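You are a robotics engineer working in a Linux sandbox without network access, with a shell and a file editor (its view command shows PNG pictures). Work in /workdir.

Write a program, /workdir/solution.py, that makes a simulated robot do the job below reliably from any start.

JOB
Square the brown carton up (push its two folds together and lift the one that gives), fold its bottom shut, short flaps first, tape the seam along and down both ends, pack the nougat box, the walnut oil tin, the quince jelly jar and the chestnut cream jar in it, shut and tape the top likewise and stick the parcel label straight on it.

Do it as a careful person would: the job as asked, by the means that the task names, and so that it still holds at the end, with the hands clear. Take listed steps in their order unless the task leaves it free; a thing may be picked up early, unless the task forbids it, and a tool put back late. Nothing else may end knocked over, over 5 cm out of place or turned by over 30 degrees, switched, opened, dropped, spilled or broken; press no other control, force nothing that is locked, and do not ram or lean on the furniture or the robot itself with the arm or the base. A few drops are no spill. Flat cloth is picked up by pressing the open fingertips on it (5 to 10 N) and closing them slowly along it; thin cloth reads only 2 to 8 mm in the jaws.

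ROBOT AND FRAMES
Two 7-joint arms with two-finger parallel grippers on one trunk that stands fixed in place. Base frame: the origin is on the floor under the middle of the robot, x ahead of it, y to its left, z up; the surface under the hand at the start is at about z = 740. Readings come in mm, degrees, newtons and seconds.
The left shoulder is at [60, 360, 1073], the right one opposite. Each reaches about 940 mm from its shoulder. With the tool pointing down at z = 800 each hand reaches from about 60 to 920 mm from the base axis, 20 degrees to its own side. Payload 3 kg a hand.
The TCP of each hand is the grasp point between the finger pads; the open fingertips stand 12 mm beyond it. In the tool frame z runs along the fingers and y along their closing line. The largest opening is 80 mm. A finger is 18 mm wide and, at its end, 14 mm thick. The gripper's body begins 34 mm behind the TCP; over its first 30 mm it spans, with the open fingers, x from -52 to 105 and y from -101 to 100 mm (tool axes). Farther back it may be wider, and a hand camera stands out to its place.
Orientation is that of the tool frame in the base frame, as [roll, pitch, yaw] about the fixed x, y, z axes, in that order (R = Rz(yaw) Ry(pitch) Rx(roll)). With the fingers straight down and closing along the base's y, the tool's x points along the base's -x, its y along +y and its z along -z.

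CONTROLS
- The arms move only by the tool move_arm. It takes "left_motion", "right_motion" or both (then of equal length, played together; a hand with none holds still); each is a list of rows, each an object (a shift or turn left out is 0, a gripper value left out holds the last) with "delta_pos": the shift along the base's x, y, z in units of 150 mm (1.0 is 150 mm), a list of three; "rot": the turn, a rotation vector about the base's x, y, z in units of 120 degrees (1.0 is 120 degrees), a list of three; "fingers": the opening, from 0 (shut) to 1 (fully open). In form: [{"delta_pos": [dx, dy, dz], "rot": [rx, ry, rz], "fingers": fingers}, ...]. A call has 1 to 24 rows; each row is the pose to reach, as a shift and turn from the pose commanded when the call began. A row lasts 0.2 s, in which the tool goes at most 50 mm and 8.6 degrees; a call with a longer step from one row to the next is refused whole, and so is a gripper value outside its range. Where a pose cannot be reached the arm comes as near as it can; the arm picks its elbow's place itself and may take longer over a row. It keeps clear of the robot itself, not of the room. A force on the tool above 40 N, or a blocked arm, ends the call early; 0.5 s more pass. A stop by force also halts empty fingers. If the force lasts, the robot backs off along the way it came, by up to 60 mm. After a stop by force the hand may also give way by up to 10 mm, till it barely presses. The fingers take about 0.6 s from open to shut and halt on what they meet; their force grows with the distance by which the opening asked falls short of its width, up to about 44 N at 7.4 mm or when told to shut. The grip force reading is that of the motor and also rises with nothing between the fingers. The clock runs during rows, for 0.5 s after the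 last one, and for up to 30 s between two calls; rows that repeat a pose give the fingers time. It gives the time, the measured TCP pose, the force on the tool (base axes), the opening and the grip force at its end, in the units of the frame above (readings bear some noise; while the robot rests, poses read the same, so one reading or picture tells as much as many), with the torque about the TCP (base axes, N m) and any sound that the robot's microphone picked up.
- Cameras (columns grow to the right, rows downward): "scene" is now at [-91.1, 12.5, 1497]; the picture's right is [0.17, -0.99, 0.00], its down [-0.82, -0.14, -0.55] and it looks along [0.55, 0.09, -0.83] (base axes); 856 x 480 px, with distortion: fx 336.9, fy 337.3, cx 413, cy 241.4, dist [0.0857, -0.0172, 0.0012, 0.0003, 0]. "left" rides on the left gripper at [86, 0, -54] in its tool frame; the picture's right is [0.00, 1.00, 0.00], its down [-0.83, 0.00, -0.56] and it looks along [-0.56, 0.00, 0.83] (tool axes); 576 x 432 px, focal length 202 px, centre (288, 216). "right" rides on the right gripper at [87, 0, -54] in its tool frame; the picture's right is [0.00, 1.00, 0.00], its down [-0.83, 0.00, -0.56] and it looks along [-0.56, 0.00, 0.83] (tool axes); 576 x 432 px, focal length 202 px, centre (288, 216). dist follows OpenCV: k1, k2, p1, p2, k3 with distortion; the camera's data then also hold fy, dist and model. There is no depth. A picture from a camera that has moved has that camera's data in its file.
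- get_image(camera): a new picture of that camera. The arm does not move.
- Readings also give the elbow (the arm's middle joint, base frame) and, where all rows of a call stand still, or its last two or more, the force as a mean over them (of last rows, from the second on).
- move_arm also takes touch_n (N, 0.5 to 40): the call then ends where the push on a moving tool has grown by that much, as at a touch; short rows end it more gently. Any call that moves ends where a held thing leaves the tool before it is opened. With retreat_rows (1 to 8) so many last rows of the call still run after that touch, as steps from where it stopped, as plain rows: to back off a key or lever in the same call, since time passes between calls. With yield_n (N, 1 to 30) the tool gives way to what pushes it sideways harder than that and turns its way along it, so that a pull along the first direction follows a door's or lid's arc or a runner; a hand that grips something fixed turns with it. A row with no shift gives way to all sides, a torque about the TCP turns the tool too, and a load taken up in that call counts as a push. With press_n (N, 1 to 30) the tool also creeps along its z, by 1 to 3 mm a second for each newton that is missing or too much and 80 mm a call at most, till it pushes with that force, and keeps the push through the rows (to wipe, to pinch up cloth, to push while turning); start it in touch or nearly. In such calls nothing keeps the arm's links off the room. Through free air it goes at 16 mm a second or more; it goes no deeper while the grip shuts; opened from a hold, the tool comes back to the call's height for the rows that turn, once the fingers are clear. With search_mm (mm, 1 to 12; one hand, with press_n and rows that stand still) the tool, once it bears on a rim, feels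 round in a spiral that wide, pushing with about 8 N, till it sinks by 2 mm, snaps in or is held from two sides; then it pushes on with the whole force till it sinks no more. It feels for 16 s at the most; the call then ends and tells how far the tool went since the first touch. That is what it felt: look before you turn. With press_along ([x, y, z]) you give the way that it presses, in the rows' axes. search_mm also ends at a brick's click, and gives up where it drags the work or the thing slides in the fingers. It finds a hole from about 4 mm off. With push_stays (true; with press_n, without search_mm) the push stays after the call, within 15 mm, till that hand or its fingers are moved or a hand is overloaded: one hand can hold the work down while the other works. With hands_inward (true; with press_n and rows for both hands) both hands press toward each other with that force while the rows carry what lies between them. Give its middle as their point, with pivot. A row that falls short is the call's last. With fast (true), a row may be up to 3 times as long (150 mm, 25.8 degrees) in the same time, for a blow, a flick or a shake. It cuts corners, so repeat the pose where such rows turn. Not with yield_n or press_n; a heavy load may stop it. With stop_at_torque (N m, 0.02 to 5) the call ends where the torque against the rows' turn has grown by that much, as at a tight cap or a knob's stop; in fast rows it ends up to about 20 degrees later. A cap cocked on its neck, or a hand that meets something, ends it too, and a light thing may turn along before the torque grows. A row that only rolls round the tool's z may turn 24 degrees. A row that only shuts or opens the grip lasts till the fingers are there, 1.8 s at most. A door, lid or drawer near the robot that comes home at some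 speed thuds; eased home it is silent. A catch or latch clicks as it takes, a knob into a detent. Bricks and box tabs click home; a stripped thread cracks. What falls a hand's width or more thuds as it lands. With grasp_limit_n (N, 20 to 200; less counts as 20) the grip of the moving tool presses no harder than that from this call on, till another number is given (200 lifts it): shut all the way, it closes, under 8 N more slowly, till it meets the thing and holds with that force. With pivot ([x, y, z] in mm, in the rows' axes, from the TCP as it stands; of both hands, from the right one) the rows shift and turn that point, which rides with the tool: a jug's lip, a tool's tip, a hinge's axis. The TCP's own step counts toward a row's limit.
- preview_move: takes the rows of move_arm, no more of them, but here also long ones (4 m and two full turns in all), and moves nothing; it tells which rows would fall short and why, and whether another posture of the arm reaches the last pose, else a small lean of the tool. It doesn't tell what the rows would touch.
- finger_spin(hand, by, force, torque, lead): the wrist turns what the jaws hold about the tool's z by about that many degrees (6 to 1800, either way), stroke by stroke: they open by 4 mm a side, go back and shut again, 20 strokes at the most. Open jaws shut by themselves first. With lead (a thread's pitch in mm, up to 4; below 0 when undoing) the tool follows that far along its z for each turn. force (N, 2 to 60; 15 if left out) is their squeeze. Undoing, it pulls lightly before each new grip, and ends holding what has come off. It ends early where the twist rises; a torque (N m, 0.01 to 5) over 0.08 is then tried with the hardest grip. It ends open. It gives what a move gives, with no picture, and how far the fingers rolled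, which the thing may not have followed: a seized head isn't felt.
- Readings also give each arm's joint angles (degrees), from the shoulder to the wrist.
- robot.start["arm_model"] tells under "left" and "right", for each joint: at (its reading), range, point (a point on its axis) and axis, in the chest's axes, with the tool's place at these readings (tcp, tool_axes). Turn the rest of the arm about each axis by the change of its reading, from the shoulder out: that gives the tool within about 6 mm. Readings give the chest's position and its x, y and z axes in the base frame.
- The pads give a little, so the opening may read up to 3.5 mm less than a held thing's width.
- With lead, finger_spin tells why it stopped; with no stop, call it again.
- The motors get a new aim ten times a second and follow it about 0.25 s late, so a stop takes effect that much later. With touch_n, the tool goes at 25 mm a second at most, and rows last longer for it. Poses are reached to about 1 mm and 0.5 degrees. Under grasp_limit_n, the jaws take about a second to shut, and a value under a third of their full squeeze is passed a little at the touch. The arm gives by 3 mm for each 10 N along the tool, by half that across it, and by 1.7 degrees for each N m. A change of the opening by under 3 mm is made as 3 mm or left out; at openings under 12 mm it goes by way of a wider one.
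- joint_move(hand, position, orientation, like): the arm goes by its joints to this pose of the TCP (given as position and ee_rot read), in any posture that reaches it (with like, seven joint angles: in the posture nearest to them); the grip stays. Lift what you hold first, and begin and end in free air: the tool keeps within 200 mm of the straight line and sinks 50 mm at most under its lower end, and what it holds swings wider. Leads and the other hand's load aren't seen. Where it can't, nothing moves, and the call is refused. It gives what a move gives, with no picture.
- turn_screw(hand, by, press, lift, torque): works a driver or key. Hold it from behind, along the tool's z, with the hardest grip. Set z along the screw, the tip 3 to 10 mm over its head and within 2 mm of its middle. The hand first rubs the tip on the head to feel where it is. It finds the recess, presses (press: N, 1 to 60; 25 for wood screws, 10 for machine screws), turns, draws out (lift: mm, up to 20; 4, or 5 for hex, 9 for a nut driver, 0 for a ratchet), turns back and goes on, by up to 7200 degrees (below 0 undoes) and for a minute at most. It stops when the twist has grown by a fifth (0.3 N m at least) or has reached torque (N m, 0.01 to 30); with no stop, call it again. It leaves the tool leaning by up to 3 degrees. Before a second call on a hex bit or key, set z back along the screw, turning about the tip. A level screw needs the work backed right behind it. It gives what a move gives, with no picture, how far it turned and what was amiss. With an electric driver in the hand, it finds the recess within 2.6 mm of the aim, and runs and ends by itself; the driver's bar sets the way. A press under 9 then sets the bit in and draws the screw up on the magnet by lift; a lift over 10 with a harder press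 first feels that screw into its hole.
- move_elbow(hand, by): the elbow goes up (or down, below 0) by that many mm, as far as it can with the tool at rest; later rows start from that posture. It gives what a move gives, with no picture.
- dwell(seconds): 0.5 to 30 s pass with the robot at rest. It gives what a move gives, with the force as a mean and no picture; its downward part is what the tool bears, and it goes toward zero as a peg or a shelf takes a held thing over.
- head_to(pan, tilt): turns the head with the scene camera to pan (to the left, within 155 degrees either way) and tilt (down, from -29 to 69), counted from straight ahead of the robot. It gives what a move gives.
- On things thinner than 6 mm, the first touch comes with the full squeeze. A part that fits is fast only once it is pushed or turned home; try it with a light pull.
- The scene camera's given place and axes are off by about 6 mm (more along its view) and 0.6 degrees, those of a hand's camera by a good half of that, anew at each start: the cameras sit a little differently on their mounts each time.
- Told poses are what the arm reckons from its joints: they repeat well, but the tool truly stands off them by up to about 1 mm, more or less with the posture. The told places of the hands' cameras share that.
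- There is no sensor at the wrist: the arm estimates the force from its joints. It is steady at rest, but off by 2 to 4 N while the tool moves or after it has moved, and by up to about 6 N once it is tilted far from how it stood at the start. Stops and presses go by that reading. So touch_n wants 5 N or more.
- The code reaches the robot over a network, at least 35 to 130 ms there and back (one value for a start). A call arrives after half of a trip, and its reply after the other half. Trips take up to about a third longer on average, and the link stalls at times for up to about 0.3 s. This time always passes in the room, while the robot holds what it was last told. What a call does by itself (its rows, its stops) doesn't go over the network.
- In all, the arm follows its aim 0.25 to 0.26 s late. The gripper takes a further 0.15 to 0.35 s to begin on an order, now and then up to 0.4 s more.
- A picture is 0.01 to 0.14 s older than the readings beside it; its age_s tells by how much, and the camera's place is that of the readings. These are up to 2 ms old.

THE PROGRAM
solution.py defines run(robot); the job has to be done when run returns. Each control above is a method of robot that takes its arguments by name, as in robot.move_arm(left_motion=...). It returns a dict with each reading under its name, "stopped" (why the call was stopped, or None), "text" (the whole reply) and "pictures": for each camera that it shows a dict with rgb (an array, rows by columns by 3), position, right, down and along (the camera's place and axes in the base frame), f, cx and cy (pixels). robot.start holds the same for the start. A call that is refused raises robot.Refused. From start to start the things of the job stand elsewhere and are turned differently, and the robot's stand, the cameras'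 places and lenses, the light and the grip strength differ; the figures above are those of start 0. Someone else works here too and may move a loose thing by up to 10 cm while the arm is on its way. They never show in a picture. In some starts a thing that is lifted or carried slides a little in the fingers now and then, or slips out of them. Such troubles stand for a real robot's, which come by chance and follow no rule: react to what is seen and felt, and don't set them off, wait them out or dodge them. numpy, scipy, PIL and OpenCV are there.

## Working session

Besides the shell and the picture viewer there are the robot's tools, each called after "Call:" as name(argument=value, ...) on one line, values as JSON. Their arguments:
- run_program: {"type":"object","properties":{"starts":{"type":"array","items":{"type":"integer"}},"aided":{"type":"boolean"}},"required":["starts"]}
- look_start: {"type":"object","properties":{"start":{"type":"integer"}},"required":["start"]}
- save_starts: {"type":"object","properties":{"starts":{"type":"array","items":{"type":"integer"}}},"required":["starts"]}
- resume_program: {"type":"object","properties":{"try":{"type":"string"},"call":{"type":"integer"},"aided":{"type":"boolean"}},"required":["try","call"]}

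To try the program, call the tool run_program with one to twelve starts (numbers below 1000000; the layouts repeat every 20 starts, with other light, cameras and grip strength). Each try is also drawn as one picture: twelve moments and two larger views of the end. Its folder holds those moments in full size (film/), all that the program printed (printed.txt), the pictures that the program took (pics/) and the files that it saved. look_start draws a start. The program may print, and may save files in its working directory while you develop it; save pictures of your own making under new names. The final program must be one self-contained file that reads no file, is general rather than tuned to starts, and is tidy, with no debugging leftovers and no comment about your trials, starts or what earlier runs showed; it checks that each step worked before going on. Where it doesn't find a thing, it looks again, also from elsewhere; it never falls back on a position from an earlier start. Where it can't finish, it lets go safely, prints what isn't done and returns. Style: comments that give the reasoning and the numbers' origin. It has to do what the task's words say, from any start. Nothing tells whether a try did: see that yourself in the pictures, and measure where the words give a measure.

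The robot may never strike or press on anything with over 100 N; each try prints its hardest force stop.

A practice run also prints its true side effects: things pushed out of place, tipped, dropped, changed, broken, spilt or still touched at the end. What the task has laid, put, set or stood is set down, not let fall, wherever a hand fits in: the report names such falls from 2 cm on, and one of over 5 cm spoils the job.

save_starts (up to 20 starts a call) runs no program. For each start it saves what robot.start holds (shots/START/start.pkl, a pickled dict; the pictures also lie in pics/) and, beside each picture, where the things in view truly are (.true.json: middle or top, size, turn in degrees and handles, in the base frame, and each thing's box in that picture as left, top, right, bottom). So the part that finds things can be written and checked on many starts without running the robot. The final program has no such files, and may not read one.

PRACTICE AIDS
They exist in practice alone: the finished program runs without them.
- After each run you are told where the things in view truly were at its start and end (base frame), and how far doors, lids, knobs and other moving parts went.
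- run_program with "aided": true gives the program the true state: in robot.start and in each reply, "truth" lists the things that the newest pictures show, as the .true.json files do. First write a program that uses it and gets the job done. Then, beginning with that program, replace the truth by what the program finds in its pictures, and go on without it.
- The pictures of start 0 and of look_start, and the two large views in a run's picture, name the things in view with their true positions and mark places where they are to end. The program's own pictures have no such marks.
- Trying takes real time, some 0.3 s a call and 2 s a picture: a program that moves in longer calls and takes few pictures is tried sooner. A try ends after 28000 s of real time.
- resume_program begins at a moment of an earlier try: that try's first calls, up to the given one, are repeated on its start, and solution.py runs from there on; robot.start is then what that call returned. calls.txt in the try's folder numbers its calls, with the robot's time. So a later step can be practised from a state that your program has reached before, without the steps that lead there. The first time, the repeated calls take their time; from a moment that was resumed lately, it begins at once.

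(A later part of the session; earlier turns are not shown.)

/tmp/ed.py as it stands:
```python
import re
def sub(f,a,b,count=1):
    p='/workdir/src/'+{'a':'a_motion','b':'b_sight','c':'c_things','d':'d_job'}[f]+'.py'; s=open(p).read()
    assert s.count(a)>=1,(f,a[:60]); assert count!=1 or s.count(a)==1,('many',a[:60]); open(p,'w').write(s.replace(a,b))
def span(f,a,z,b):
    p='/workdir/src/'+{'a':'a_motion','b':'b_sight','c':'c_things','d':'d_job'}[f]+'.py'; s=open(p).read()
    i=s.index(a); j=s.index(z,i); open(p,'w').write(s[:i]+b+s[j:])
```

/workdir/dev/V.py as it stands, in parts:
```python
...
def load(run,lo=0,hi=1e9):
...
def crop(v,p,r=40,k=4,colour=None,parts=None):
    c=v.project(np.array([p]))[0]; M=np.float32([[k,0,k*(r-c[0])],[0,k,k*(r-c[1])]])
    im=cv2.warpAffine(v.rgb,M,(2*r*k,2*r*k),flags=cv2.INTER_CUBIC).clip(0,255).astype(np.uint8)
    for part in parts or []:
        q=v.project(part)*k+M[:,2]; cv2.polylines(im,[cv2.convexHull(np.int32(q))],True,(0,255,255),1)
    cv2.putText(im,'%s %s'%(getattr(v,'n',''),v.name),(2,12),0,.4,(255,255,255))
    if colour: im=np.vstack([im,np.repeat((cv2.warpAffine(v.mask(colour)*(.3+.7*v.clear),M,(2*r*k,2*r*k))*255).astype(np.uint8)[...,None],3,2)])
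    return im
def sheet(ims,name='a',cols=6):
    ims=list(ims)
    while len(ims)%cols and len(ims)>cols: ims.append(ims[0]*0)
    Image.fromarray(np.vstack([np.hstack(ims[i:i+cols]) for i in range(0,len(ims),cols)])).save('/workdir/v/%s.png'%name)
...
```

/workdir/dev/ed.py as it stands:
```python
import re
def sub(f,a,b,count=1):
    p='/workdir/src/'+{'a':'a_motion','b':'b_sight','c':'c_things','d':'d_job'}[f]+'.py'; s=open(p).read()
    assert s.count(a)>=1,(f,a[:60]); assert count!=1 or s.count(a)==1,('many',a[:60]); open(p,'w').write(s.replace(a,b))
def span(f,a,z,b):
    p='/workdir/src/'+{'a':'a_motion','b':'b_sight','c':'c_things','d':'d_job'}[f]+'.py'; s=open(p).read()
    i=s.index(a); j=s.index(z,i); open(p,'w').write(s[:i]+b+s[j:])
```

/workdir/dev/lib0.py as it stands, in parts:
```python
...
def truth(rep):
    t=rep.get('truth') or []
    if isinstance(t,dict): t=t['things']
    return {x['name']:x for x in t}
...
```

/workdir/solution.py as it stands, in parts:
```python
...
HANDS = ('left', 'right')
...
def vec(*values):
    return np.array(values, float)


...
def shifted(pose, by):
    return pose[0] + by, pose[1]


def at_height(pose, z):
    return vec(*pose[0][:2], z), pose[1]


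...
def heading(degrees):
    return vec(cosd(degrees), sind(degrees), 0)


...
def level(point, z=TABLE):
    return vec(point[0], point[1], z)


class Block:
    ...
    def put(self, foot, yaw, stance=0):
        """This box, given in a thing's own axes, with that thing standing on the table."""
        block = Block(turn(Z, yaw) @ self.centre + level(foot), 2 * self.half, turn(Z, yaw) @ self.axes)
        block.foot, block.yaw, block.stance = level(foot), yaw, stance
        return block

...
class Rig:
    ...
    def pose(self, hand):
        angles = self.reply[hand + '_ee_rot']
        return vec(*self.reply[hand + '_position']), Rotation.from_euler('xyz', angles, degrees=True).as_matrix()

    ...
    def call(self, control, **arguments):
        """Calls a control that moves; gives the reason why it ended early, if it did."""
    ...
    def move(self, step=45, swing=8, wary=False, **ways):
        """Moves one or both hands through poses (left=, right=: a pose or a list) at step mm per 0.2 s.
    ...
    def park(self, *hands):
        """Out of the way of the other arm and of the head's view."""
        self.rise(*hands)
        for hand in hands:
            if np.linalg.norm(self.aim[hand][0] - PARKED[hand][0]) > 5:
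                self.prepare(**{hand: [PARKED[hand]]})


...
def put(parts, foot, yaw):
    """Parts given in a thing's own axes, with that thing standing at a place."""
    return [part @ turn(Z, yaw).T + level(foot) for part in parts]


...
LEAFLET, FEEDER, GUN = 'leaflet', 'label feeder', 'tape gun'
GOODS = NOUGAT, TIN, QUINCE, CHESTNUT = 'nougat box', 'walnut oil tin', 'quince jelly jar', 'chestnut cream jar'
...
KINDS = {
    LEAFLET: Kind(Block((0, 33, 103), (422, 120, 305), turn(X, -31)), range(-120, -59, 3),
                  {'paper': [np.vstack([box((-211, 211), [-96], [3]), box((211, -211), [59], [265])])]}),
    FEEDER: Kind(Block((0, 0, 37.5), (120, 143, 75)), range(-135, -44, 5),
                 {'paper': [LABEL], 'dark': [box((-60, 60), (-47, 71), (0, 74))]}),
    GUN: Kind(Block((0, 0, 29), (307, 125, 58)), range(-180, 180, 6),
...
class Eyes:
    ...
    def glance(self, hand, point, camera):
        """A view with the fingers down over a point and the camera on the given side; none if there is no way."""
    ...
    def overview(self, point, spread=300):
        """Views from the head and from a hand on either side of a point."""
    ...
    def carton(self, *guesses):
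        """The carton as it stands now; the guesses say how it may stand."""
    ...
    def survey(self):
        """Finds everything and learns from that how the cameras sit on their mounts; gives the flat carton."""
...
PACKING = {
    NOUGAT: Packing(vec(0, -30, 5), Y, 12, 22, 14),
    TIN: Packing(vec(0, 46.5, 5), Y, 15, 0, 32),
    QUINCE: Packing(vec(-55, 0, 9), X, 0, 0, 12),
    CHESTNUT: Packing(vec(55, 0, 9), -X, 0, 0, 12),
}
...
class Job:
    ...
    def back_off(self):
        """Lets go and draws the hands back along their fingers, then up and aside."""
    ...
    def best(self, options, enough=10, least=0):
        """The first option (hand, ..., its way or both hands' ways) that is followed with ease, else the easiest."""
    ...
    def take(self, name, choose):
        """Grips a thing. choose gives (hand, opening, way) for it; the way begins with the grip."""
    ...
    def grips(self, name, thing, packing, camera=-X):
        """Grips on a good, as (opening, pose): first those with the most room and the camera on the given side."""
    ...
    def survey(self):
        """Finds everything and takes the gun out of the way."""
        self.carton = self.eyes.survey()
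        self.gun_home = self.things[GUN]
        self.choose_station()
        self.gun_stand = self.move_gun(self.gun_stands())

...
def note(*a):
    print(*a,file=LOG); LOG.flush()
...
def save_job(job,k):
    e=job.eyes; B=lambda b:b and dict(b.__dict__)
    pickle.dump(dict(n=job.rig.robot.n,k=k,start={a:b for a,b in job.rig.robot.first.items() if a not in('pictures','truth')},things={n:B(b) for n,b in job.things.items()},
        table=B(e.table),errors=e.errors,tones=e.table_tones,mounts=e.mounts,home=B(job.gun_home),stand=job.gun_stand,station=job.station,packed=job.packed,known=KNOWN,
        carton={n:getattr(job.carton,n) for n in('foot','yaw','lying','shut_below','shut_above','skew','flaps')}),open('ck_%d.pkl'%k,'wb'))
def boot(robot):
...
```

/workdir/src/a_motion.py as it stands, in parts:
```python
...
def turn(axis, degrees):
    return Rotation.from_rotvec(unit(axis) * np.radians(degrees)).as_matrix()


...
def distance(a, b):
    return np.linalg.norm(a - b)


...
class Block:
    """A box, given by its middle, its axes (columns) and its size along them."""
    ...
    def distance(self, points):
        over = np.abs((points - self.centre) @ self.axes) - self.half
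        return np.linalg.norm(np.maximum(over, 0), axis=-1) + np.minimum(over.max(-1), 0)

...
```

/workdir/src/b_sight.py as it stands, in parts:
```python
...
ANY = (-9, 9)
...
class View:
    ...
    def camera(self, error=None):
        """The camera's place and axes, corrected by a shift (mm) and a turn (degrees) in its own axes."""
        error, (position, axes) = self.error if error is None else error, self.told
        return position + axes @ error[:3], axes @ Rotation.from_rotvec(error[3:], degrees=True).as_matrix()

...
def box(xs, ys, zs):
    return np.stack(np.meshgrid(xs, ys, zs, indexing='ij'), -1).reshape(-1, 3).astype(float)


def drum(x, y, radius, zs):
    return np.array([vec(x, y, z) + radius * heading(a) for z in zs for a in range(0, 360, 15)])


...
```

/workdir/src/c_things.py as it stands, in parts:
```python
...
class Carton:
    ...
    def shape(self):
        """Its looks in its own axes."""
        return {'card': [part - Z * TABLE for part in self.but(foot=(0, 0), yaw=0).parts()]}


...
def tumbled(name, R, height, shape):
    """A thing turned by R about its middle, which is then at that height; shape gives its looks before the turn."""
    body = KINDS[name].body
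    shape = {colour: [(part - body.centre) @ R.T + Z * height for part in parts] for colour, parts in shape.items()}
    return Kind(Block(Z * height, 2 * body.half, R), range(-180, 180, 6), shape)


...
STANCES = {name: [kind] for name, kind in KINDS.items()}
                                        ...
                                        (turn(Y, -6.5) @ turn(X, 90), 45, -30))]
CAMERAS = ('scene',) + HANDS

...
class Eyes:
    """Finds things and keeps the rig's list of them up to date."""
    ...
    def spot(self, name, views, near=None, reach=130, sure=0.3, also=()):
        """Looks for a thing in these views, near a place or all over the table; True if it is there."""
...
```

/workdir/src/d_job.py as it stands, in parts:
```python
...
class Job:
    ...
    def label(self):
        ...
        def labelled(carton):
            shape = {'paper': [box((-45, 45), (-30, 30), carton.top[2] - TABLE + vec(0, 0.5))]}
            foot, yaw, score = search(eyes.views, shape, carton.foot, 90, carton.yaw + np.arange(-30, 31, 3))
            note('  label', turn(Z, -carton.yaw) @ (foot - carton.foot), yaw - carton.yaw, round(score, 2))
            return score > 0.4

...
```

```bash
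cd /workdir && grep -v "  check [lnwqc]" runs/103_start36/log.txt | cut -c1-150 | head -50
```

```text
  plan left (34, True, array([ 38., -25.,  -2., 135.,  -1.,  69.,  36.]))
  plan right (33, True, array([-29., -36.,   8., 144.,   5.,  72., -24.]))
  carton [ 452.9 -184.7  -59.5   90.3   90.    90.    90.    90. ] 0.86 0.73 ERR [ 2.2 -0.2] 0.5 0.5 [0. 0. 0. 0.]
  check tape gun [ 311.  -799.5  -73.1] 0.19 0.11 ERR [-375.  -246.5] 79.9
  plan left (34, False, array([-31., -31.,   0., 140.,   0.,  71., -31.]))
  spot tape gun [ 716.2 -594.9 -134. ] 0.3 0.21 ERR [ 30.2 -41.9] 19.0 0
  spot tape gun [ 706.9 -571.  -124.3] 0.34 0.29 ERR [ 20.9 -18. ] 28.7 1
  spot tape gun [ 684.3 -552.4 -154.7] 0.42 0.69 ERR [-1.7  0.6] -1.7 2
  spot tape gun [ 710.5 -585.8 -136.2] 0.32 0.33 ERR [ 24.5 -32.8] 16.8 3
  best 1 13
  plan right (13, False, array([ -53.,   64.,   95.,   62.,  -76.,  133., -196.]))
    gun tipped #507 [669.0, -516.0, 799.0] -168.0 48 [693.0, 904.0] [ 638.  -501.9  826.1] [ 1.  0. -4.] 54.4
  spot tape gun [ 664.4 -477.2 -169. ] 0.7 0.68 ERR [-0.6  0.8] -1.0 0
  spot tape gun [ 663.6 -483.2 -146.9] 0.49 0.31 ERR [-1.4 -5.2] 21.1 1
  spot tape gun [ 656.4 -466.  -169.5] 0.38 0.3 ERR [-8.6 12. ] -1.5 2
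  spot tape gun [ 664.8 -460.9 -170.7] 0.39 0.5 ERR [-0.2 17.1] -2.7 3
  best 0 0
  best 0 0
  best 6 29
  slide [-121.2  -70.     0. ]
  plan right (29, False, array([-11.,   5.,  -2., 104.,   0.,  71., -13.]))
  spot tape gun [ 666.6 -477.  -168.5] 0.61 0.9 ERR [1.6 1. ] -0.5 0
  spot tape gun [ 661.3 -449.1 -161.4] 0.39 0.66 ERR [-3.7 28.9] 6.6 1
  spot tape gun [ 653.6 -471.1 -166.9] 0.32 0.51 ERR [-11.4   6.9] 1.1 2
  spot tape gun [ 635.5 -470.5 -165.4] 0.34 0.29 ERR [-29.5   7.5] 2.6 3
  MOVED #527 red tape gun [665.0, -478.0, 769.0] [546.0, -548.0, 769.0]
  spot tape gun [ 544.6 -546.8 -168.4] 0.72 0.95 ERR [1.6 1.2] -0.4 0
  spot tape gun [ 533.6 -516.1 -166.8] 0.47 0.85 ERR [-9.4 31.9] 1.2 1
  spot tape gun [ 528.2 -529.2 -171.6] 0.47 0.33 ERR [-14.8  18.8] -3.6 2
  spot tape gun [ 545.6 -529.5 -168.1] 0.45 0.45 ERR [ 2.6 18.5] -0.1 3
  best 3 15
  plan right (15, True, array([-15.,  -3.,  -2., 114.,  -0.,  70., -29.]))
  spot tape gun [ 543.8 -547.5 -168.3] 0.77 0.55 ERR [0.8 0.5] -0.3 0
  spot tape gun [ 532.3 -514.8 -167.5] 0.36 0.74 ERR [-10.7  33.2] 0.5 1
  spot tape gun [ 528.8 -527.3 -170.3] 0.37 0.3 ERR [-14.2  20.7] -2.3 2
  spot tape gun [ 582.1 -522.7 -168.1] 0.4 0.44 ERR [39.1 25.3] -0.1 3
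  took tape gun 22.1 33.9 [-0. -1.  0.]
  spot tape gun [ 439.1 -749.3 -165.4] 0.77 0.81 ERR [0.1 1.7] -0.4 0
  spot tape gun [ 429.  -716.8 -164.8] 0.52 0.87 ERR [-10.   34.2] 0.2 1
  spot tape gun [ 423.5 -731.4 -169.1] 0.4 0.33 ERR [-15.5  19.6] -4.1 2
  spot tape gun [ 447.7 -730.3 -165.1] 0.5 0.41 ERR [ 8.7 20.7] -0.1 3
    gun end #551 [439.0, -751.0, 769.0] -165.0 0 [740.0, 798.0] [ 469.2 -724.1 1129.6] [-1. -0.  1.] 60.1
```

```bash
cd /workdir && cat > dev/t_fall.py <<'E'
def drop(job,name,rng):
    rig=job.rig; up=PACKING[name]._replace(lean=0) if name!=TIN else PACKING[name]
    def ch(thing):
        return job.best((hand,o,[g,at_height(g,1000),shifted(at_height(g,1000),-Y*60)]) for hand in HANDS for o,g in job.grips(name,thing,PACKING[name])[:4])
    rig.park(*HANDS); hand,o,way=job.take(name,ch); h=rng.choice([90,140,190])
    rig.move(step=30,**{hand:shifted(way[0],Z*h)}); d=heading(rng.uniform(-130,-60))
    rig.call('move_arm',**{hand+'_motion':[{'delta_pos':list(d*30*(k+1)/150),**({'fingers':1} if k==0 else {})} for k in range(4)]}); rig.aim[hand]=rig.pose(hand)
    rig.call('dwell',seconds=3); job.eyes.overview(way[0][0],200); g=KNOWN[name]
    note('FELL',name,h,'from',way[0][0][:2].round(),g['centre'],g['yaw'],g['tilt'],g['foot_top_z'],'#%d'%rig.robot.n)
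    job.things[name]=KINDS[name].body.put(g['centre'],g['yaw'])
    job.eyes.glance('left',level(vec(*g['centre']),900),-X)
def run(robot):
    job,_=boot(robot); job.carton=job.eyes.survey(); job.gun_home=job.things[GUN]; job.gun_stand=(job.gun_home.foot,job.gun_home.yaw); job.station=vec(500,-250,740)
    rng=np.random.default_rng(int(abs(job.carton.foot[0]*100)))
    for name in GOODS[::-1]+GOODS:
        try:
            if name in KNOWN and KNOWN[name].get('seen'): continue
            if name not in DONE: drop(job,name,rng); DONE.add(name)
        except Trouble as e: note('no drop',name,e); job.back_off()
        except Exception: note(traceback.format_exc()[-500:])
    save_job(job,5)
DONE=set()
E
dev/rs && cat dev/t_fall.py >> solution.py
```

```text
(no output)
```

Call:
run_program(starts=[2,7,16,17,18], aided=true)

```text
start 2: the program ran to its end; ended at 350 s after 202 calls; force stops 4, the hardest at 51 N; side effects: pc oil was dropped, not set down; pc nougat was dropped, not set down; pc quince was dropped, not set down; pc chestnut was dropped, not set down; nougat box was let fall 18 cm into its place; walnut oil tin was let fall 18 cm into its place; picture: runs/104_start2/film.png
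truly, at the start (base frame, mm): nougat box middle [454.0, 354.0, 757.0], turned 41.0 degrees; brown carton inside top [341.0, -136.0, 818.0], turned -69.0 degrees; walnut oil tin middle [437.0, 119.0, 773.0], turned 15.0 degrees; quince jelly jar middle [351.0, 124.0, 771.0], turned 138.0 degrees; chestnut cream jar middle [348.0, 247.0, 771.0], turned -177.0 degrees; parcel label middle [564.0, 139.0, 815.0], turned -75.0 degrees; leaflet middle [814.0, -179.0, 873.0], turned -87.0 degrees; label feeder middle [601.0, 149.0, 777.0], turned -75.0 degrees; brown carton back top flap middle [519.0, -228.0, 751.0], turned to 0.0 degrees (shut 90.0, open 0.0); brown carton front top flap middle [465.0, -88.0, 742.0], turned to 0.0 degrees (shut 90.0, open 0.0); brown carton back wall middle [436.0, -260.0, 751.0], turned to 178.0 degrees (shut 90.0, open 0.0); brown carton left top flap middle [449.0, -57.0, 748.0], turned to 0.0 degrees (shut 90.0, open 0.0); red tape gun middle [475.0, -437.0, 769.0], turned 16.0 degrees; brown carton left wall middle [370.0, -87.0, 748.0], turned to 2.0 degrees (shut 90.0, open 0.0); brown carton back bottom flap middle [353.0, -292.0, 751.0], turned to 0.0 degrees (shut 90.0, open 0.0); brown carton front bottom flap middle [300.0, -152.0, 742.0], turned to 0.0 degrees (shut 90.0, open 0.0)
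truly, at the end (base frame, mm): brown carton middle [383.0, -120.0, 742.0], turned -69.0 degrees; nougat box middle [416.0, 293.0, 757.0], turned -16.0 degrees; brown carton inside top [341.0, -136.0, 818.0], turned -69.0 degrees; walnut oil tin middle [412.0, 51.0, 773.0], turned 15.0 degrees; quince jelly jar middle [336.0, 48.0, 766.0], turned -178.0 degrees; chestnut cream jar middle [362.0, 233.0, 766.0], turned 128.0 degrees; parcel label middle [564.0, 139.0, 815.0], turned -75.0 degrees; red tape gun middle [475.0, -437.0, 769.0], turned 16.0 degrees
truly, parts that move: brown carton back top flap turns from 90 (shut) to 0 (open) degrees: 0 at the start, 0 to 0 on the way, 0 at the end; brown carton front top flap turns from 90 (shut) to 0 (open) degrees: 0 at the start, 0 to 0 on the way, 0 at the end; brown carton back wall turns from 90 (shut) to 0 (open) degrees: 178 at the start, 178 to 178 on the way, 178 at the end; brown carton left top flap turns from 90 (shut) to 0 (open) degrees: 0 at the start, 0 to 0 on the way, 0 at the end; brown carton left wall turns from 90 (shut) to 0 (open) degrees: 2 at the start, 2 to 2 on the way, 2 at the end; brown carton back bottom flap turns from 90 (shut) to 0 (open) degrees: 0 at the start, 0 to 0 on the way, 0 at the end; brown carton front bottom flap turns from 90 (shut) to 0 (open) degrees: 0 at the start, 0 to 0 on the way, 0 at the end; brown carton left bottom flap turns from 90 (shut) to 0 (open) degrees: 0 at the start, 0 to 0 on the way, 0 at the end

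start 7: the program ran to its end; ended at 366 s after 206 calls; force stops 4, the hardest at 45 N; side effects: pc nougat was dropped, not set down; pc oil was dropped, not set down; pc quince was dropped, not set down; pc chestnut was dropped, not set down; nougat box was let fall 9 cm into its place; walnut oil tin was let fall 18 cm into its place; picture: runs/104_start7/film.png
truly, at the start (base frame, mm): brown carton middle [421.0, -110.0, 742.0], turned -64.0 degrees; nougat box middle [330.0, 257.0, 757.0], turned 119.0 degrees; brown carton inside top [381.0, -130.0, 818.0], turned -64.0 degrees; walnut oil tin middle [427.0, 104.0, 773.0], turned -80.0 degrees; quince jelly jar middle [328.0, 80.0, 771.0], turned 30.0 degrees; chestnut cream jar middle [431.0, 268.0, 771.0], turned 85.0 degrees; parcel label middle [550.0, 133.0, 815.0], turned -82.0 degrees; leaflet middle [792.0, -160.0, 873.0], turned -83.0 degrees; brown carton back top flap middle [567.0, -207.0, 751.0], turned to 0.0 degrees (shut 90.0, open 0.0); label feeder middle [587.0, 139.0, 777.0], turned -82.0 degrees; brown carton back wall middle [487.0, -245.0, 751.0], turned to 178.0 degrees (shut 90.0, open 0.0); brown carton front top flap middle [501.0, -72.0, 742.0], turned to 0.0 degrees (shut 90.0, open 0.0); brown carton left top flap middle [483.0, -42.0, 748.0], turned to 0.0 degrees (shut 90.0, open 0.0); brown carton left wall middle [406.0, -79.0, 748.0], turned to 2.0 degrees (shut 90.0, open 0.0); brown carton back bottom flap middle [407.0, -284.0, 751.0], turned to 0.0 degrees (shut 90.0, open 0.0); brown carton front bottom flap middle [341.0, -149.0, 742.0], turned to 0.0 degrees (shut 90.0, open 0.0)
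truly, at the end (base frame, mm): brown carton middle [422.0, -111.0, 742.0], turned -64.0 degrees; nougat box middle [320.0, 214.0, 757.0], turned 118.0 degrees; brown carton inside top [382.0, -130.0, 818.0], turned -64.0 degrees; walnut oil tin middle [430.0, 49.0, 777.0], turned -25.0 degrees; quince jelly jar middle [332.0, 95.0, 766.0], turned -28.0 degrees; chestnut cream jar middle [434.0, 208.0, 771.0], turned 84.0 degrees; parcel label middle [550.0, 133.0, 815.0], turned -82.0 degrees; red tape gun middle [491.0, -509.0, 769.0], turned 32.0 degrees
truly, parts that move: brown carton back top flap turns from 90 (shut) to 0 (open) degrees: 0 at the start, 0 to 0 on the way, 0 at the end; brown carton back wall turns from 90 (shut) to 0 (open) degrees: 178 at the start, 178 to 178 on the way, 178 at the end; brown carton front top flap turns from 90 (shut) to 0 (open) degrees: 0 at the start, 0 to 0 on the way, -0 at the end; brown carton left top flap turns from 90 (shut) to 0 (open) degrees: 0 at the start, 0 to 0.4 on the way, 0.4 at the end; brown carton left wall turns from 90 (shut) to 0 (open) degrees: 2 at the start, 2 to 2 on the way, 2 at the end; brown carton back bottom flap turns from 90 (shut) to 0 (open) degrees: 0 at the start, 0 to 0 on the way, 0 at the end; brown carton front bottom flap turns from 90 (shut) to 0 (open) degrees: 0 at the start, 0 to 0 on the way, 0 at the end; brown carton left bottom flap turns from 90 (shut) to 0 (open) degrees: 0 at the start, 0 to 0 on the way, 0 at the end

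start 16: the program ran to its end; ended at 316 s after 180 calls; force stops 2, the hardest at 52 N; side effects: pc quince was dropped, not set down; pc nougat was dropped, not set down; pc oil was dropped, not set down; pc chestnut was dropped, not set down; nougat box was let fall 18 cm into its place; walnut oil tin was let fall 9 cm into its place; picture: runs/104_start16/film.png
truly, at the start (base frame, mm): brown carton middle [385.0, -75.0, 742.0], turned -90.0 degrees; nougat box middle [395.0, 267.0, 757.0], turned 75.0 degrees; brown carton inside top [340.0, -75.0, 818.0], turned -90.0 degrees; walnut oil tin middle [292.0, 268.0, 773.0], turned 108.0 degrees; quince jelly jar middle [290.0, 110.0, 771.0], turned -90.0 degrees; chestnut cream jar middle [390.0, 139.0, 771.0], turned 113.0 degrees; parcel label middle [493.0, 160.0, 815.0], turned -90.0 degrees; leaflet middle [734.0, -150.0, 873.0], turned -90.0 degrees; label feeder middle [531.0, 160.0, 777.0], turned -90.0 degrees; brown carton front top flap middle [474.0, -75.0, 742.0], turned to 0.0 degrees (shut 90.0, open 0.0); brown carton left top flap middle [470.0, -40.0, 748.0], turned to 0.0 degrees (shut 90.0, open 0.0); brown carton back top flap middle [474.0, -225.0, 751.0], turned to 0.0 degrees (shut 90.0, open 0.0); brown carton left wall middle [385.0, -40.0, 748.0], turned to 2.0 degrees (shut 90.0, open 0.0); brown carton back wall middle [385.0, -225.0, 751.0], turned to 178.0 degrees (shut 90.0, open 0.0)
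truly, at the end (base frame, mm): brown carton middle [385.0, -75.0, 742.0], turned -90.0 degrees; nougat box middle [380.0, 238.0, 757.0], turned 75.0 degrees; brown carton inside top [340.0, -75.0, 818.0], turned -90.0 degrees; walnut oil tin middle [291.0, 214.0, 773.0], turned 111.0 degrees; quince jelly jar middle [272.0, 60.0, 771.0], turned -90.0 degrees; chestnut cream jar middle [381.0, 68.0, 771.0], turned 113.0 degrees; parcel label middle [493.0, 160.0, 815.0], turned -90.0 degrees; red tape gun middle [414.0, -476.0, 769.0], turned 10.0 degrees
truly, parts that move: brown carton front top flap turns from 90 (shut) to 0 (open) degrees: 0 at the start, 0 to 0 on the way, 0 at the end; brown carton left top flap turns from 90 (shut) to 0 (open) degrees: 0 at the start, 0 to 0 on the way, 0 at the end; brown carton back top flap turns from 90 (shut) to 0 (open) degrees: 0 at the start, 0 to 0 on the way, 0 at the end; brown carton left wall turns from 90 (shut) to 0 (open) degrees: 2 at the start, 2 to 2 on the way, 2 at the end; brown carton back wall turns from 90 (shut) to 0 (open) degrees: 178 at the start, 178 to 178 on the way, 178 at the end; brown carton back bottom flap turns from 90 (shut) to 0 (open) degrees: 0 at the start, 0 to 0 on the way, 0 at the end; brown carton right wall turns from 90 (shut) to 0 (open) degrees: 2 at the start, 2 to 2 on the way, 2 at the end; brown carton front bottom flap turns from 90 (shut) to 0 (open) degrees: 0 at the start, 0 to 0 on the way, 0 at the end

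start 17: the program ran to its end; ended at 292 s after 160 calls; force stops 0; side effects: pc oil was dropped, not set down; pc chestnut was dropped, not set down; pc quince was dropped, not set down; pc nougat was dropped, not set down; nougat box was let fall 8 cm into its place; walnut oil tin was let fall 19 cm into its place; picture: runs/104_start17/film.png
truly, at the start (base frame, mm): brown carton middle [525.0, -28.0, 742.0], turned -81.0 degrees; nougat box middle [374.0, 145.0, 757.0], turned -99.0 degrees; brown carton inside top [481.0, -35.0, 818.0], turned -81.0 degrees; walnut oil tin middle [482.0, 168.0, 773.0], turned 150.0 degrees; quince jelly jar middle [427.0, 378.0, 771.0], turned -137.0 degrees; chestnut cream jar middle [539.0, 259.0, 771.0], turned 123.0 degrees; parcel label middle [653.0, 197.0, 815.0], turned -96.0 degrees; brown carton back top flap middle [637.0, -161.0, 751.0], turned to 0.0 degrees (shut 90.0, open 0.0); leaflet middle [793.0, -116.0, 873.0], turned -88.0 degrees; brown carton back wall middle [550.0, -176.0, 751.0], turned to 178.0 degrees (shut 90.0, open 0.0); brown carton back bottom flap middle [462.0, -190.0, 751.0], turned to 0.0 degrees (shut 90.0, open 0.0); brown carton front top flap middle [613.0, -13.0, 742.0], turned to 0.0 degrees (shut 90.0, open 0.0); brown carton left top flap middle [604.0, 21.0, 748.0], turned to 0.0 degrees (shut 90.0, open 0.0); brown carton left wall middle [520.0, 7.0, 748.0], turned to 2.0 degrees (shut 90.0, open 0.0); brown carton front bottom flap middle [438.0, -42.0, 742.0], turned to 0.0 degrees (shut 90.0, open 0.0); brown carton left bottom flap middle [436.0, -7.0, 748.0], turned to 0.0 degrees (shut 90.0, open 0.0)
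truly, at the end (base frame, mm): 
truly, parts that move: brown carton back top flap turns from 90 (shut) to 0 (open) degrees: 0 at the start, 0 to 0 on the way, 0 at the end; brown carton back wall turns from 90 (shut) to 0 (open) degrees: 178 at the start, 178 to 178 on the way, 178 at the end; brown carton back bottom flap turns from 90 (shut) to 0 (open) degrees: 0 at the start, 0 to 0 on the way, 0 at the end; brown carton front top flap turns from 90 (shut) to 0 (open) degrees: 0 at the start, 0 to 0 on the way, 0 at the end; brown carton left top flap turns from 90 (shut) to 0 (open) degrees: 0 at the start, 0 to 0 on the way, 0 at the end; brown carton left wall turns from 90 (shut) to 0 (open) degrees: 2 at the start, 2 to 2 on the way, 2 at the end; brown carton front bottom flap turns from 90 (shut) to 0 (open) degrees: 0 at the start, 0 to 0 on the way, 0 at the end; brown carton left bottom flap turns from 90 (shut) to 0 (open) degrees: 0 at the start, 0 to 0 on the way, 0 at the end

start 18: the program ran to its end; ended at 277 s after 152 calls; force stops 1, the hardest at 46 N; side effects: pc oil was dropped, not set down; pc quince was dropped, not set down; pc chestnut was dropped, not set down; walnut oil tin was let fall 9 cm into its place; quince jelly jar was let fall 9 cm into its place; chestnut cream jar was let fall 9 cm into its place; picture: runs/104_start18/film.png
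truly, at the start (base frame, mm): brown carton middle [535.0, -176.0, 742.0], turned -71.0 degrees; nougat box middle [608.0, 236.0, 757.0], turned -176.0 degrees; brown carton inside top [493.0, -191.0, 818.0], turned -71.0 degrees; walnut oil tin middle [439.0, 30.0, 773.0], turned -167.0 degrees; quince jelly jar middle [475.0, 275.0, 771.0], turned -117.0 degrees; chestnut cream jar middle [482.0, 122.0, 771.0], turned -70.0 degrees; parcel label middle [660.0, 105.0, 815.0], turned -90.0 degrees; label feeder middle [698.0, 105.0, 777.0], turned -90.0 degrees; brown carton back wall middle [583.0, -319.0, 751.0], turned to 178.0 degrees (shut 90.0, open 0.0); brown carton back top flap middle [667.0, -290.0, 751.0], turned to 0.0 degrees (shut 90.0, open 0.0); brown carton back bottom flap middle [499.0, -347.0, 751.0], turned to 0.0 degrees (shut 90.0, open 0.0); brown carton left wall middle [524.0, -143.0, 748.0], turned to 2.0 degrees (shut 90.0, open 0.0); brown carton front top flap middle [620.0, -148.0, 742.0], turned to 0.0 degrees (shut 90.0, open 0.0); brown carton front bottom flap middle [451.0, -205.0, 742.0], turned to 0.0 degrees (shut 90.0, open 0.0); brown carton left top flap middle [605.0, -116.0, 748.0], turned to 0.0 degrees (shut 90.0, open 0.0); brown carton left bottom flap middle [444.0, -170.0, 748.0], turned to 0.0 degrees (shut 90.0, open 0.0)
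truly, at the end (base frame, mm): brown carton middle [535.0, -176.0, 742.0], turned -71.0 degrees; nougat box middle [608.0, 236.0, 757.0], turned -176.0 degrees; brown carton inside top [493.0, -191.0, 818.0], turned -71.0 degrees; walnut oil tin middle [414.0, -68.0, 773.0], turned -166.0 degrees; quince jelly jar middle [468.0, 255.0, 771.0], turned -117.0 degrees; chestnut cream jar middle [464.0, 91.0, 771.0], turned -71.0 degrees; parcel label middle [660.0, 105.0, 815.0], turned -90.0 degrees; brown carton left bottom flap middle [444.0, -170.0, 748.0], turned to 0.0 degrees (shut 90.0, open 0.0); brown carton front bottom flap middle [451.0, -205.0, 742.0], turned to 0.0 degrees (shut 90.0, open 0.0); brown carton left wall middle [524.0, -143.0, 748.0], turned to 2.0 degrees (shut 90.0, open 0.0); brown carton back bottom flap middle [499.0, -347.0, 751.0], turned to 0.0 degrees (shut 90.0, open 0.0); brown carton back wall middle [583.0, -319.0, 751.0], turned to 178.0 degrees (shut 90.0, open 0.0); brown carton left top flap middle [605.0, -116.0, 748.0], turned to 0.0 degrees (shut 90.0, open 0.0)
truly, parts that move: brown carton back wall turns from 90 (shut) to 0 (open) degrees: 178 at the start, 178 to 178 on the way, 178 at the end; brown carton back top flap turns from 90 (shut) to 0 (open) degrees: 0 at the start, 0 to 0 on the way, 0 at the end; brown carton back bottom flap turns from 90 (shut) to 0 (open) degrees: 0 at the start, 0 to 0 on the way, 0 at the end; brown carton left wall turns from 90 (shut) to 0 (open) degrees: 2 at the start, 2 to 2 on the way, 2 at the end; brown carton front top flap turns from 90 (shut) to 0 (open) degrees: 0 at the start, 0 to 0 on the way, 0 at the end; brown carton front bottom flap turns from 90 (shut) to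 0 (open) degrees: 0 at the start, 0 to 0 on the way, 0 at the end; brown carton left top flap turns from 90 (shut) to 0 (open) degrees: 0 at the start, 0 to 0 on the way, 0 at the end; brown carton left bottom flap turns from 90 (shut) to 0 (open) degrees: 0 at the start, 0 to 0 on the way, 0 at the end
```

```bash
cd /workdir && for d in runs/104*; do echo $d; grep "FELL\|no drop\|heard\|Error" $d/log.txt | cut -c1-150; done
```

```text
runs/104_start16
  #68 heard: thud
FELL chestnut cream jar 190 from [389. 140.] [401.0, 100.0, 771.0] 113.0 0 [740.0, 802.0] #78
no drop chestnut cream jar stopped in row 6 (left hand): the force on the tool passed its limit at 52 N (the readings are from after the stop) (hand o
  #90 heard: thud
FELL quince jelly jar 190 from [290. 110.] [272.0, 60.0, 771.0] -90.0 0 [740.0, 802.0] #100
  #116 heard: thud
FELL walnut oil tin 90 from [292. 269.] [291.0, 214.0, 773.0] 111.0 0 [740.0, 807.0] #126
  #142 heard: thud
FELL nougat box 190 from [400. 289.] [380.0, 238.0, 757.0] 75.0 0 [740.0, 774.0] #152
FELL chestnut cream jar 90 from [400. 101.] [381.0, 68.0, 771.0] 113.0 0 [740.0, 802.0] #173
no drop chestnut cream jar stopped in row 6 (right hand): the force on the tool passed its limit at 50 N (the readings are from after the stop) (hand 
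runs/104_start17
  #64 heard: thud
FELL chestnut cream jar 190 from [537. 259.] [539.0, 258.0, 962.0] 123.0 1 [930.0, 993.0] #74
  #90 heard: thud
FELL quince jelly jar 190 from [426. 378.] [427.0, 378.0, 771.0] -137.0 0 [740.0, 802.0] #100
  #116 heard: thud
FELL walnut oil tin 190 from [481. 168.] [482.0, 168.0, 773.0] 150.0 0 [740.0, 807.0] #126
FELL nougat box 90 from [371. 123.] [374.0, 145.0, 757.0] -99.0 0 [740.0, 774.0] #152
runs/104_start18
  #68 heard: thud
FELL chestnut cream jar 90 from [480. 122.] [464.0, 91.0, 771.0] -71.0 0 [740.0, 802.0] #78
FELL quince jelly jar 90 from [473. 275.] [468.0, 255.0, 771.0] -117.0 0 [740.0, 802.0] #104
FELL walnut oil tin 90 from [439.  29.] [430.0, -18.0, 773.0] -167.0 0 [740.0, 807.0] #130
no drop walnut oil tin stopped in row 6 (right hand): the force on the tool passed its limit at 46 N (the readings are from after the stop) (hand on t
no drop nougat box neither arm finds a way
no drop nougat box neither arm finds a way
  #142 heard: thud
FELL walnut oil tin 90 from [429. -19.] [414.0, -68.0, 773.0] -166.0 0 [740.0, 807.0] #152
runs/104_start2
  #67 heard: thud
FELL chestnut cream jar 140 from [346. 247.] [363.0, 237.0, 766.0] 123.0 94 [728.0, 805.0] #77
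  #93 heard: thud
FELL quince jelly jar 90 from [349. 124.] [336.0, 48.0, 766.0] -178.0 98 [726.0, 806.0] #103
  #114 heard: thud
FELL walnut oil tin 190 from [436. 119.] [428.0, 78.0, 773.0] 15.0 0 [740.0, 807.0] #124
no drop walnut oil tin stopped in row 6 (left hand): the force on the tool passed its limit at 51 N (the readings are from after the stop) (hand on th
  #136 heard: thud
FELL nougat box 190 from [437. 339.] [427.0, 310.0, 757.0] 41.0 0 [740.0, 774.0] #146
no drop nougat box stopped in row 6 (right hand): the force on the tool passed its limit at 49 N (the readings are from after the stop) (hand on the o
FELL nougat box 90 from [410. 295.] [416.0, 293.0, 757.0] -16.0 0 [740.0, 774.0] #168
no drop nougat box stopped in row 6 (right hand): the force on the tool passed its limit at 40 N (the readings are from after the stop) (hand on the o
  #180 heard: thud
FELL walnut oil tin 190 from [428.  78.] [412.0, 51.0, 773.0] 15.0 0 [740.0, 807.0] #190
no drop walnut oil tin stopped in row 6 (right hand): the force on the tool passed its limit at 45 N (the readings are from after the stop) (hand on t
runs/104_start7
  #68 heard: thud
FELL chestnut cream jar 140 from [429. 268.] [419.0, 238.0, 771.0] 84.0 0 [740.0, 802.0] #78
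no drop chestnut cream jar stopped in row 6 (right hand): the force on the tool passed its limit at 40 N (the readings are from after the stop) (hand 
  #90 heard: thud
FELL quince jelly jar 90 from [326.  80.] [332.0, 95.0, 766.0] -28.0 90 [730.0, 802.0] #100
  #116 heard: thud
FELL walnut oil tin 190 from [425. 104.] [421.0, 78.0, 773.0] -62.0 0 [740.0, 807.0] #126
no drop walnut oil tin stopped in row 6 (right hand): the force on the tool passed its limit at 44 N (the readings are from after the stop) (hand on t
  #138 heard: thud
FELL nougat box 90 from [319. 277.] [320.0, 214.0, 757.0] 118.0 0 [740.0, 774.0] #148
FELL walnut oil tin 90 from [419.  78.] [430.0, 49.0, 777.0] -25.0 9 [740.0, 814.0] #174
no drop walnut oil tin stopped in row 6 (left hand): the force on the tool passed its limit at 45 N (the readings are from after the stop) (hand on th
  #186 heard: thud
FELL chestnut cream jar 90 from [417. 238.] [434.0, 208.0, 771.0] 84.0 0 [740.0, 802.0] #196
no drop chestnut cream jar stopped in row 6 (left hand): the force on the tool passed its limit at 45 N (the readings are from after the stop) (hand o
```

```bash
cd /workdir && sed -n 18,40p runs/104_start17/log.txt | grep -v plan | cut -c1-140 | head; cat > /tmp/a.py <<'E'
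exec(open('/workdir/dev/V.py').read())
ims=[]
for run,name,lo,hi in (('104_start2',CHESTNUT,70,84),('104_start2',QUINCE,96,110),('104_start7',QUINCE,93,107),('101_start33',TIN,680,700)):
    V=load(run,lo,hi)[:4]
    for v in V:
        g=v.truth[name]; p=vec(*g['centre']); d=distance(v.camera()[0],p); r=int(np.clip(60*v.focal[0]/d,15,60))
        ims.append(cv2.resize(crop(v,p,r,4),(200,200)))
    print(run,name,[(v.n,v.name) for v in V],g)
sheet(ims,cols=4)
E
python3 /tmp/a.py | cut -c1-400
```

```text
calibrated [-4.5 -4.1  7.9  0.8 -0.8 -0.  -1.4 -4.3 -6.2  0.1  0.  -0.  -2.7  0.8  1.  -0.2  0.3 -0.6] 0.81
  spot leaflet [ 793.6 -115.2  -87.7] 0.36 0.88 ERR [0.6 0.8] 0.3
  spot label feeder [678.4 194.6 -95.8] 0.67 0.94 ERR [-0.3  0.3] 0.2
  spot tape gun [ 597.2 -432.7   -1. ] 0.73 0.87 ERR [-0.8  1.3] 0.0
  spot nougat box [373.6 145.9  81.3] 0.78 0.88 ERR [-0.4  0.9] 0.3
  spot walnut oil tin [482.7 167.9 150.8] 0.65 0.71 ERR [ 0.7 -0.1] 0.8
  spot quince jelly jar [427.5 378.   -0.2] 0.68 0.69 ERR [0.5 0. ] 0
  spot chestnut cream jar [538.9 257.7  -0.5] 0.82 0.87 ERR [-0.1 -1.3] 0
  best 1 24
  spot chestnut cream jar [536.9 259.3  -1.1] 0.91 1.0 ERR [-2.1  0.3] 0
104_start2 chestnut cream jar [(73, 'scene'), (75, 'left'), (77, 'right'), (81, 'left')] {'name': 'chestnut cream jar', 'centre': [363.0, 237.0, 766.0], 'size': [52.0, 52.0, 62.0], 'yaw': 123.0, 'tilt': 94, 'foot_top_z': [728.0, 805.0]}
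104_start2 quince jelly jar [(99, 'scene'), (101, 'left'), (103, 'right'), (110, 'left')] {'name': 'quince jelly jar', 'centre': [336.0, 48.0, 766.0], 'size': [52.0, 52.0, 62.0], 'yaw': -178.0, 'tilt': 98, 'foot_top_z': [726.0, 806.0]}
104_start7 quince jelly jar [(96, 'scene'), (98, 'left'), (100, 'right'), (104, 'left')] {'name': 'quince jelly jar', 'centre': [332.0, 95.0, 766.0], 'size': [52.0, 52.0, 62.0], 'yaw': -28.0, 'tilt': 90, 'foot_top_z': [730.0, 802.0]}
101_start33 walnut oil tin [(685, 'scene'), (687, 'left'), (689, 'right'), (696, 'left')] {'name': 'walnut oil tin', 'centre': [598.0, 32.0, 758.0], 'size': [52.0, 36.0, 67.0], 'yaw': -87.0, 'tilt': 90, 'foot_top_z': [740.0, 776.0]}
```

View /workdir/v/a.png

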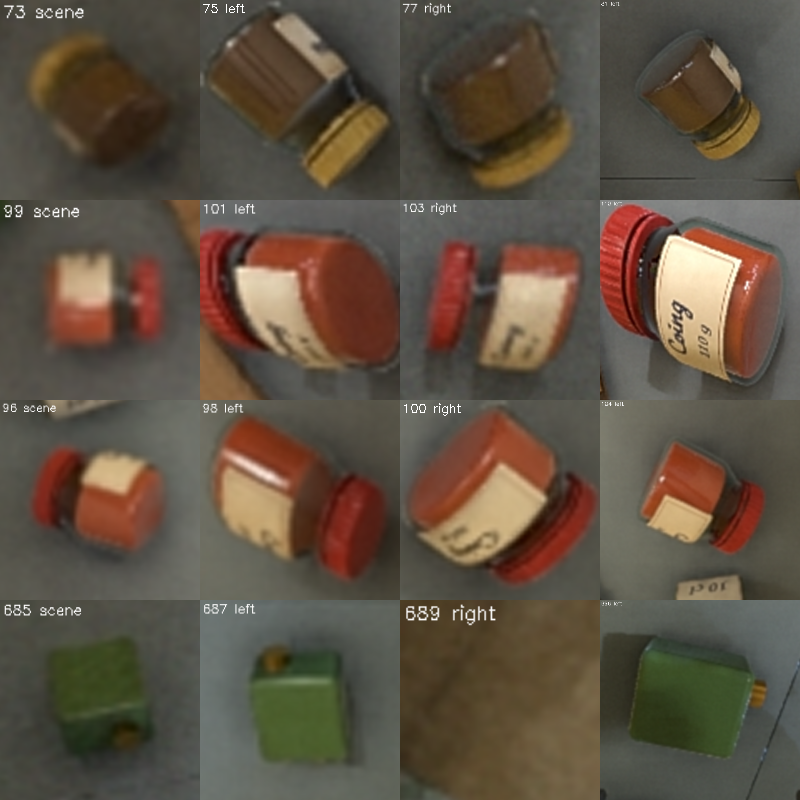

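```bash
cd /workdir && python3 - <<'E'
exec(open('/workdir/dev/ed.py').read())
sub('b',"""    'paper': [""","""    'warm': [((0.1, 2.5), (-2, -0.15), ANY, 0.2)],          # jam, lids, the tin's cap and the goods' own labels
    'tin': [((-0.9, 0.2), (-1.3, -0.2), ANY, 0.2)],         # green or its label
    'paper': [""")
sub('c',"""CAMERAS = ('scene',) + HANDS""","""# A jar may lie on its side, and the tin on a broad or a narrow face. Its cap, off the middle, tells the top.
for jar in (QUINCE, CHESTNUT):
    (colour, lid), = KINDS[jar].shape.items()
    STANCES[jar].append(tumbled(jar, turn(Y, 93), 26, {colour: lid, 'warm': lid + [drum(0, 0, 23, (3, 39))]}))
STANCES[TIN] += [tumbled(TIN, turn(Y, 90) @ turn(Z, angle), height, {'tin': [box((-25, 25), (-17, 17), (0, 56))],
                                                                    'warm': [drum(12, 0, 7, (57, 67))]})
                 for angle, height in ((90, 18), (270, 18), (0, 26), (180, 26))]
CAMERAS = ('scene',) + HANDS""")
E
dev/rs; cat > /tmp/a.py <<'E'
exec(open('/workdir/dev/V.py').read())
import re
rows=[]
def note(*a): rows.append(a)
def test(run,name,V):
    S=pickle.load(open(sorted(glob.glob('/workdir/runs/%s*/ck_*.pkl'%run))[-1],'rb')); e=Eyes.__new__(Eyes); e.lost={name}
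    def B(d):
        b=Block.__new__(Block); b.stance=0; b.__dict__.update(d); return b
    T=V[-1].truth; e.table=B(S['table']); e.things={n:B(d) for n,d in S['things'].items()}
    for n in GOODS: e.things[n]=KINDS[n].body.put(T[n]['centre'],T[n]['yaw'])
    KNOWN.clear(); KNOWN.update(T); out=[]
    for views,near in ((V[:3],None),(V[3:4],vec(*T[name]['centre'])+X*5)):
        if not views: continue
        rows.clear(); e.spot(name,views,near); t=e.things[name]
        out.append('%s -> %d err %s yaw %.0f'%(' '.join('%.2f/%.1f'%r[3:5] for r in rows),t.stance,(t.foot-T[name]['centre'])[:2].round(),t.yaw))
    print(run[4:],name[:4],'tilt',T[name]['tilt'],' || '.join(out))
test('101_start33',TIN,load('101_start33',680,700))
for d in ('104_start2','104_start7','104_start16','104_start18'):
    for l in open(f'/workdir/runs/{d}/log.txt'):
        m=re.match(r'FELL (.*?) \d+ from.*#(\d+)',l)
        if m and m[1]!=NOUGAT:
            V=load(d,int(m[2])-5,int(m[2])+8); test(d,m[1],V[:4])
E
python3 /tmp/a.py | cut -c1-220
```

```text
start33 waln tilt 90 0.42/0.4 0.50/0.2 0.58/0.2 0.51/0.2 0.53/0.2 -> 2 err [361.  80.] yaw -4 || 0.74/0.5 0.56/0.6 0.54/0.1 0.56/0.4 0.49/0.3 -> 0 err [ 8. -6.] yaw 183
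start2 ches tilt 94 0.42/0.5 0.52/0.6 -> 1 err [-0. -2.] yaw 40 || 0.36/0.2 0.54/0.5 -> 1 err [-2.  0.] yaw 37
start2 quin tilt 98 0.24/0.2 0.54/0.8 -> 1 err [-0.  0.] yaw -95 || 0.22/0.1 0.58/0.7 -> 1 err [-1. -2.] yaw 89
start2 waln tilt 0 0.61/0.8 0.40/0.1 0.36/0.3 0.38/0.6 0.41/0.7 -> 0 err [ 0. -0.] yaw 16 || 0.01/0.0 0.24/0.0 0.23/0.1 0.21/0.1 0.27/0.1 -> 0 err [ 0. -0.] yaw 16
start2 waln tilt 0 0.62/0.7 0.33/0.1 0.35/0.0 0.32/0.1 0.33/0.0 -> 0 err [-0. -0.] yaw 16
start7 ches tilt 0 0.87/1.0 0.40/0.4 -> 0 err [-0. -0.] yaw 0 || 0.24/0.2 0.30/0.1 -> 0 err [-0. -0.] yaw 0
start7 quin tilt 90 0.30/0.2 0.64/0.6 -> 1 err [ 1. -1.] yaw 61 || 0.33/0.2 0.67/0.5 -> 1 err [ 4. -1.] yaw 69
start7 waln tilt 0 0.54/0.8 0.28/0.1 0.27/0.0 0.28/0.2 0.33/0.2 -> 0 err [1. 0.] yaw 297 || 0.03/0.0 0.33/0.0 0.35/0.0 0.33/0.0 0.38/0.0 -> 0 err [1. 0.] yaw 297
start7 waln tilt 9 0.55/0.6 0.34/0.4 0.36/0.4 0.29/0.2 0.32/0.3 -> 0 err [-0.  3.] yaw 339 || 0.70/0.5 0.57/0.4 0.54/0.2 0.56/0.2 0.62/0.3 -> 0 err [ 4. -4.] yaw 327
start7 ches tilt 0 0.86/1.0 0.38/0.1 -> 0 err [ 0. -1.] yaw 0
start16 ches tilt 0 0.84/1.0 0.43/0.4 -> 0 err [-0. -0.] yaw -0 || 0.83/0.7 0.62/0.3 -> 0 err [-1.  1.] yaw -1
start16 quin tilt 0 0.70/0.7 0.42/0.3 -> 0 err [1. 1.] yaw 0 || 0.82/0.8 0.54/0.4 -> 0 err [-0.  1.] yaw -0
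start16 waln tilt 0 0.66/0.8 0.41/0.2 0.41/0.3 0.49/0.5 0.40/0.2 -> 0 err [0. 0.] yaw 110 || 0.65/0.8 0.46/0.3 0.49/0.1 0.48/0.4 0.48/0.1 -> 0 err [1. 1.] yaw 111
start16 ches tilt 0 0.79/1.0 0.37/0.4 -> 0 err [ 0. -1.] yaw -1
start18 ches tilt 0 0.85/1.0 0.52/0.3 -> 0 err [-0.  0.] yaw -0 || 0.88/0.8 0.53/0.4 -> 0 err [-1. -0.] yaw -0
start18 quin tilt 0 0.68/0.8 0.31/0.3 -> 0 err [-0. -0.] yaw 0 || 0.84/0.6 0.49/0.4 -> 0 err [-2. -0.] yaw 1
start18 waln tilt 0 0.61/0.9 0.40/0.0 0.38/0.0 0.37/0.0 0.28/0.2 -> 0 err [ 0. -0.] yaw 194 || 0.66/0.8 0.51/0.1 0.52/0.1 0.58/0.2 0.58/0.1 -> 0 err [-1. -1.] yaw 14
start18 waln tilt 0 0.59/0.8 0.35/0.0 0.35/0.0 0.35/0.0 0.35/0.0 -> 0 err [ 0. -0.] yaw 194
```

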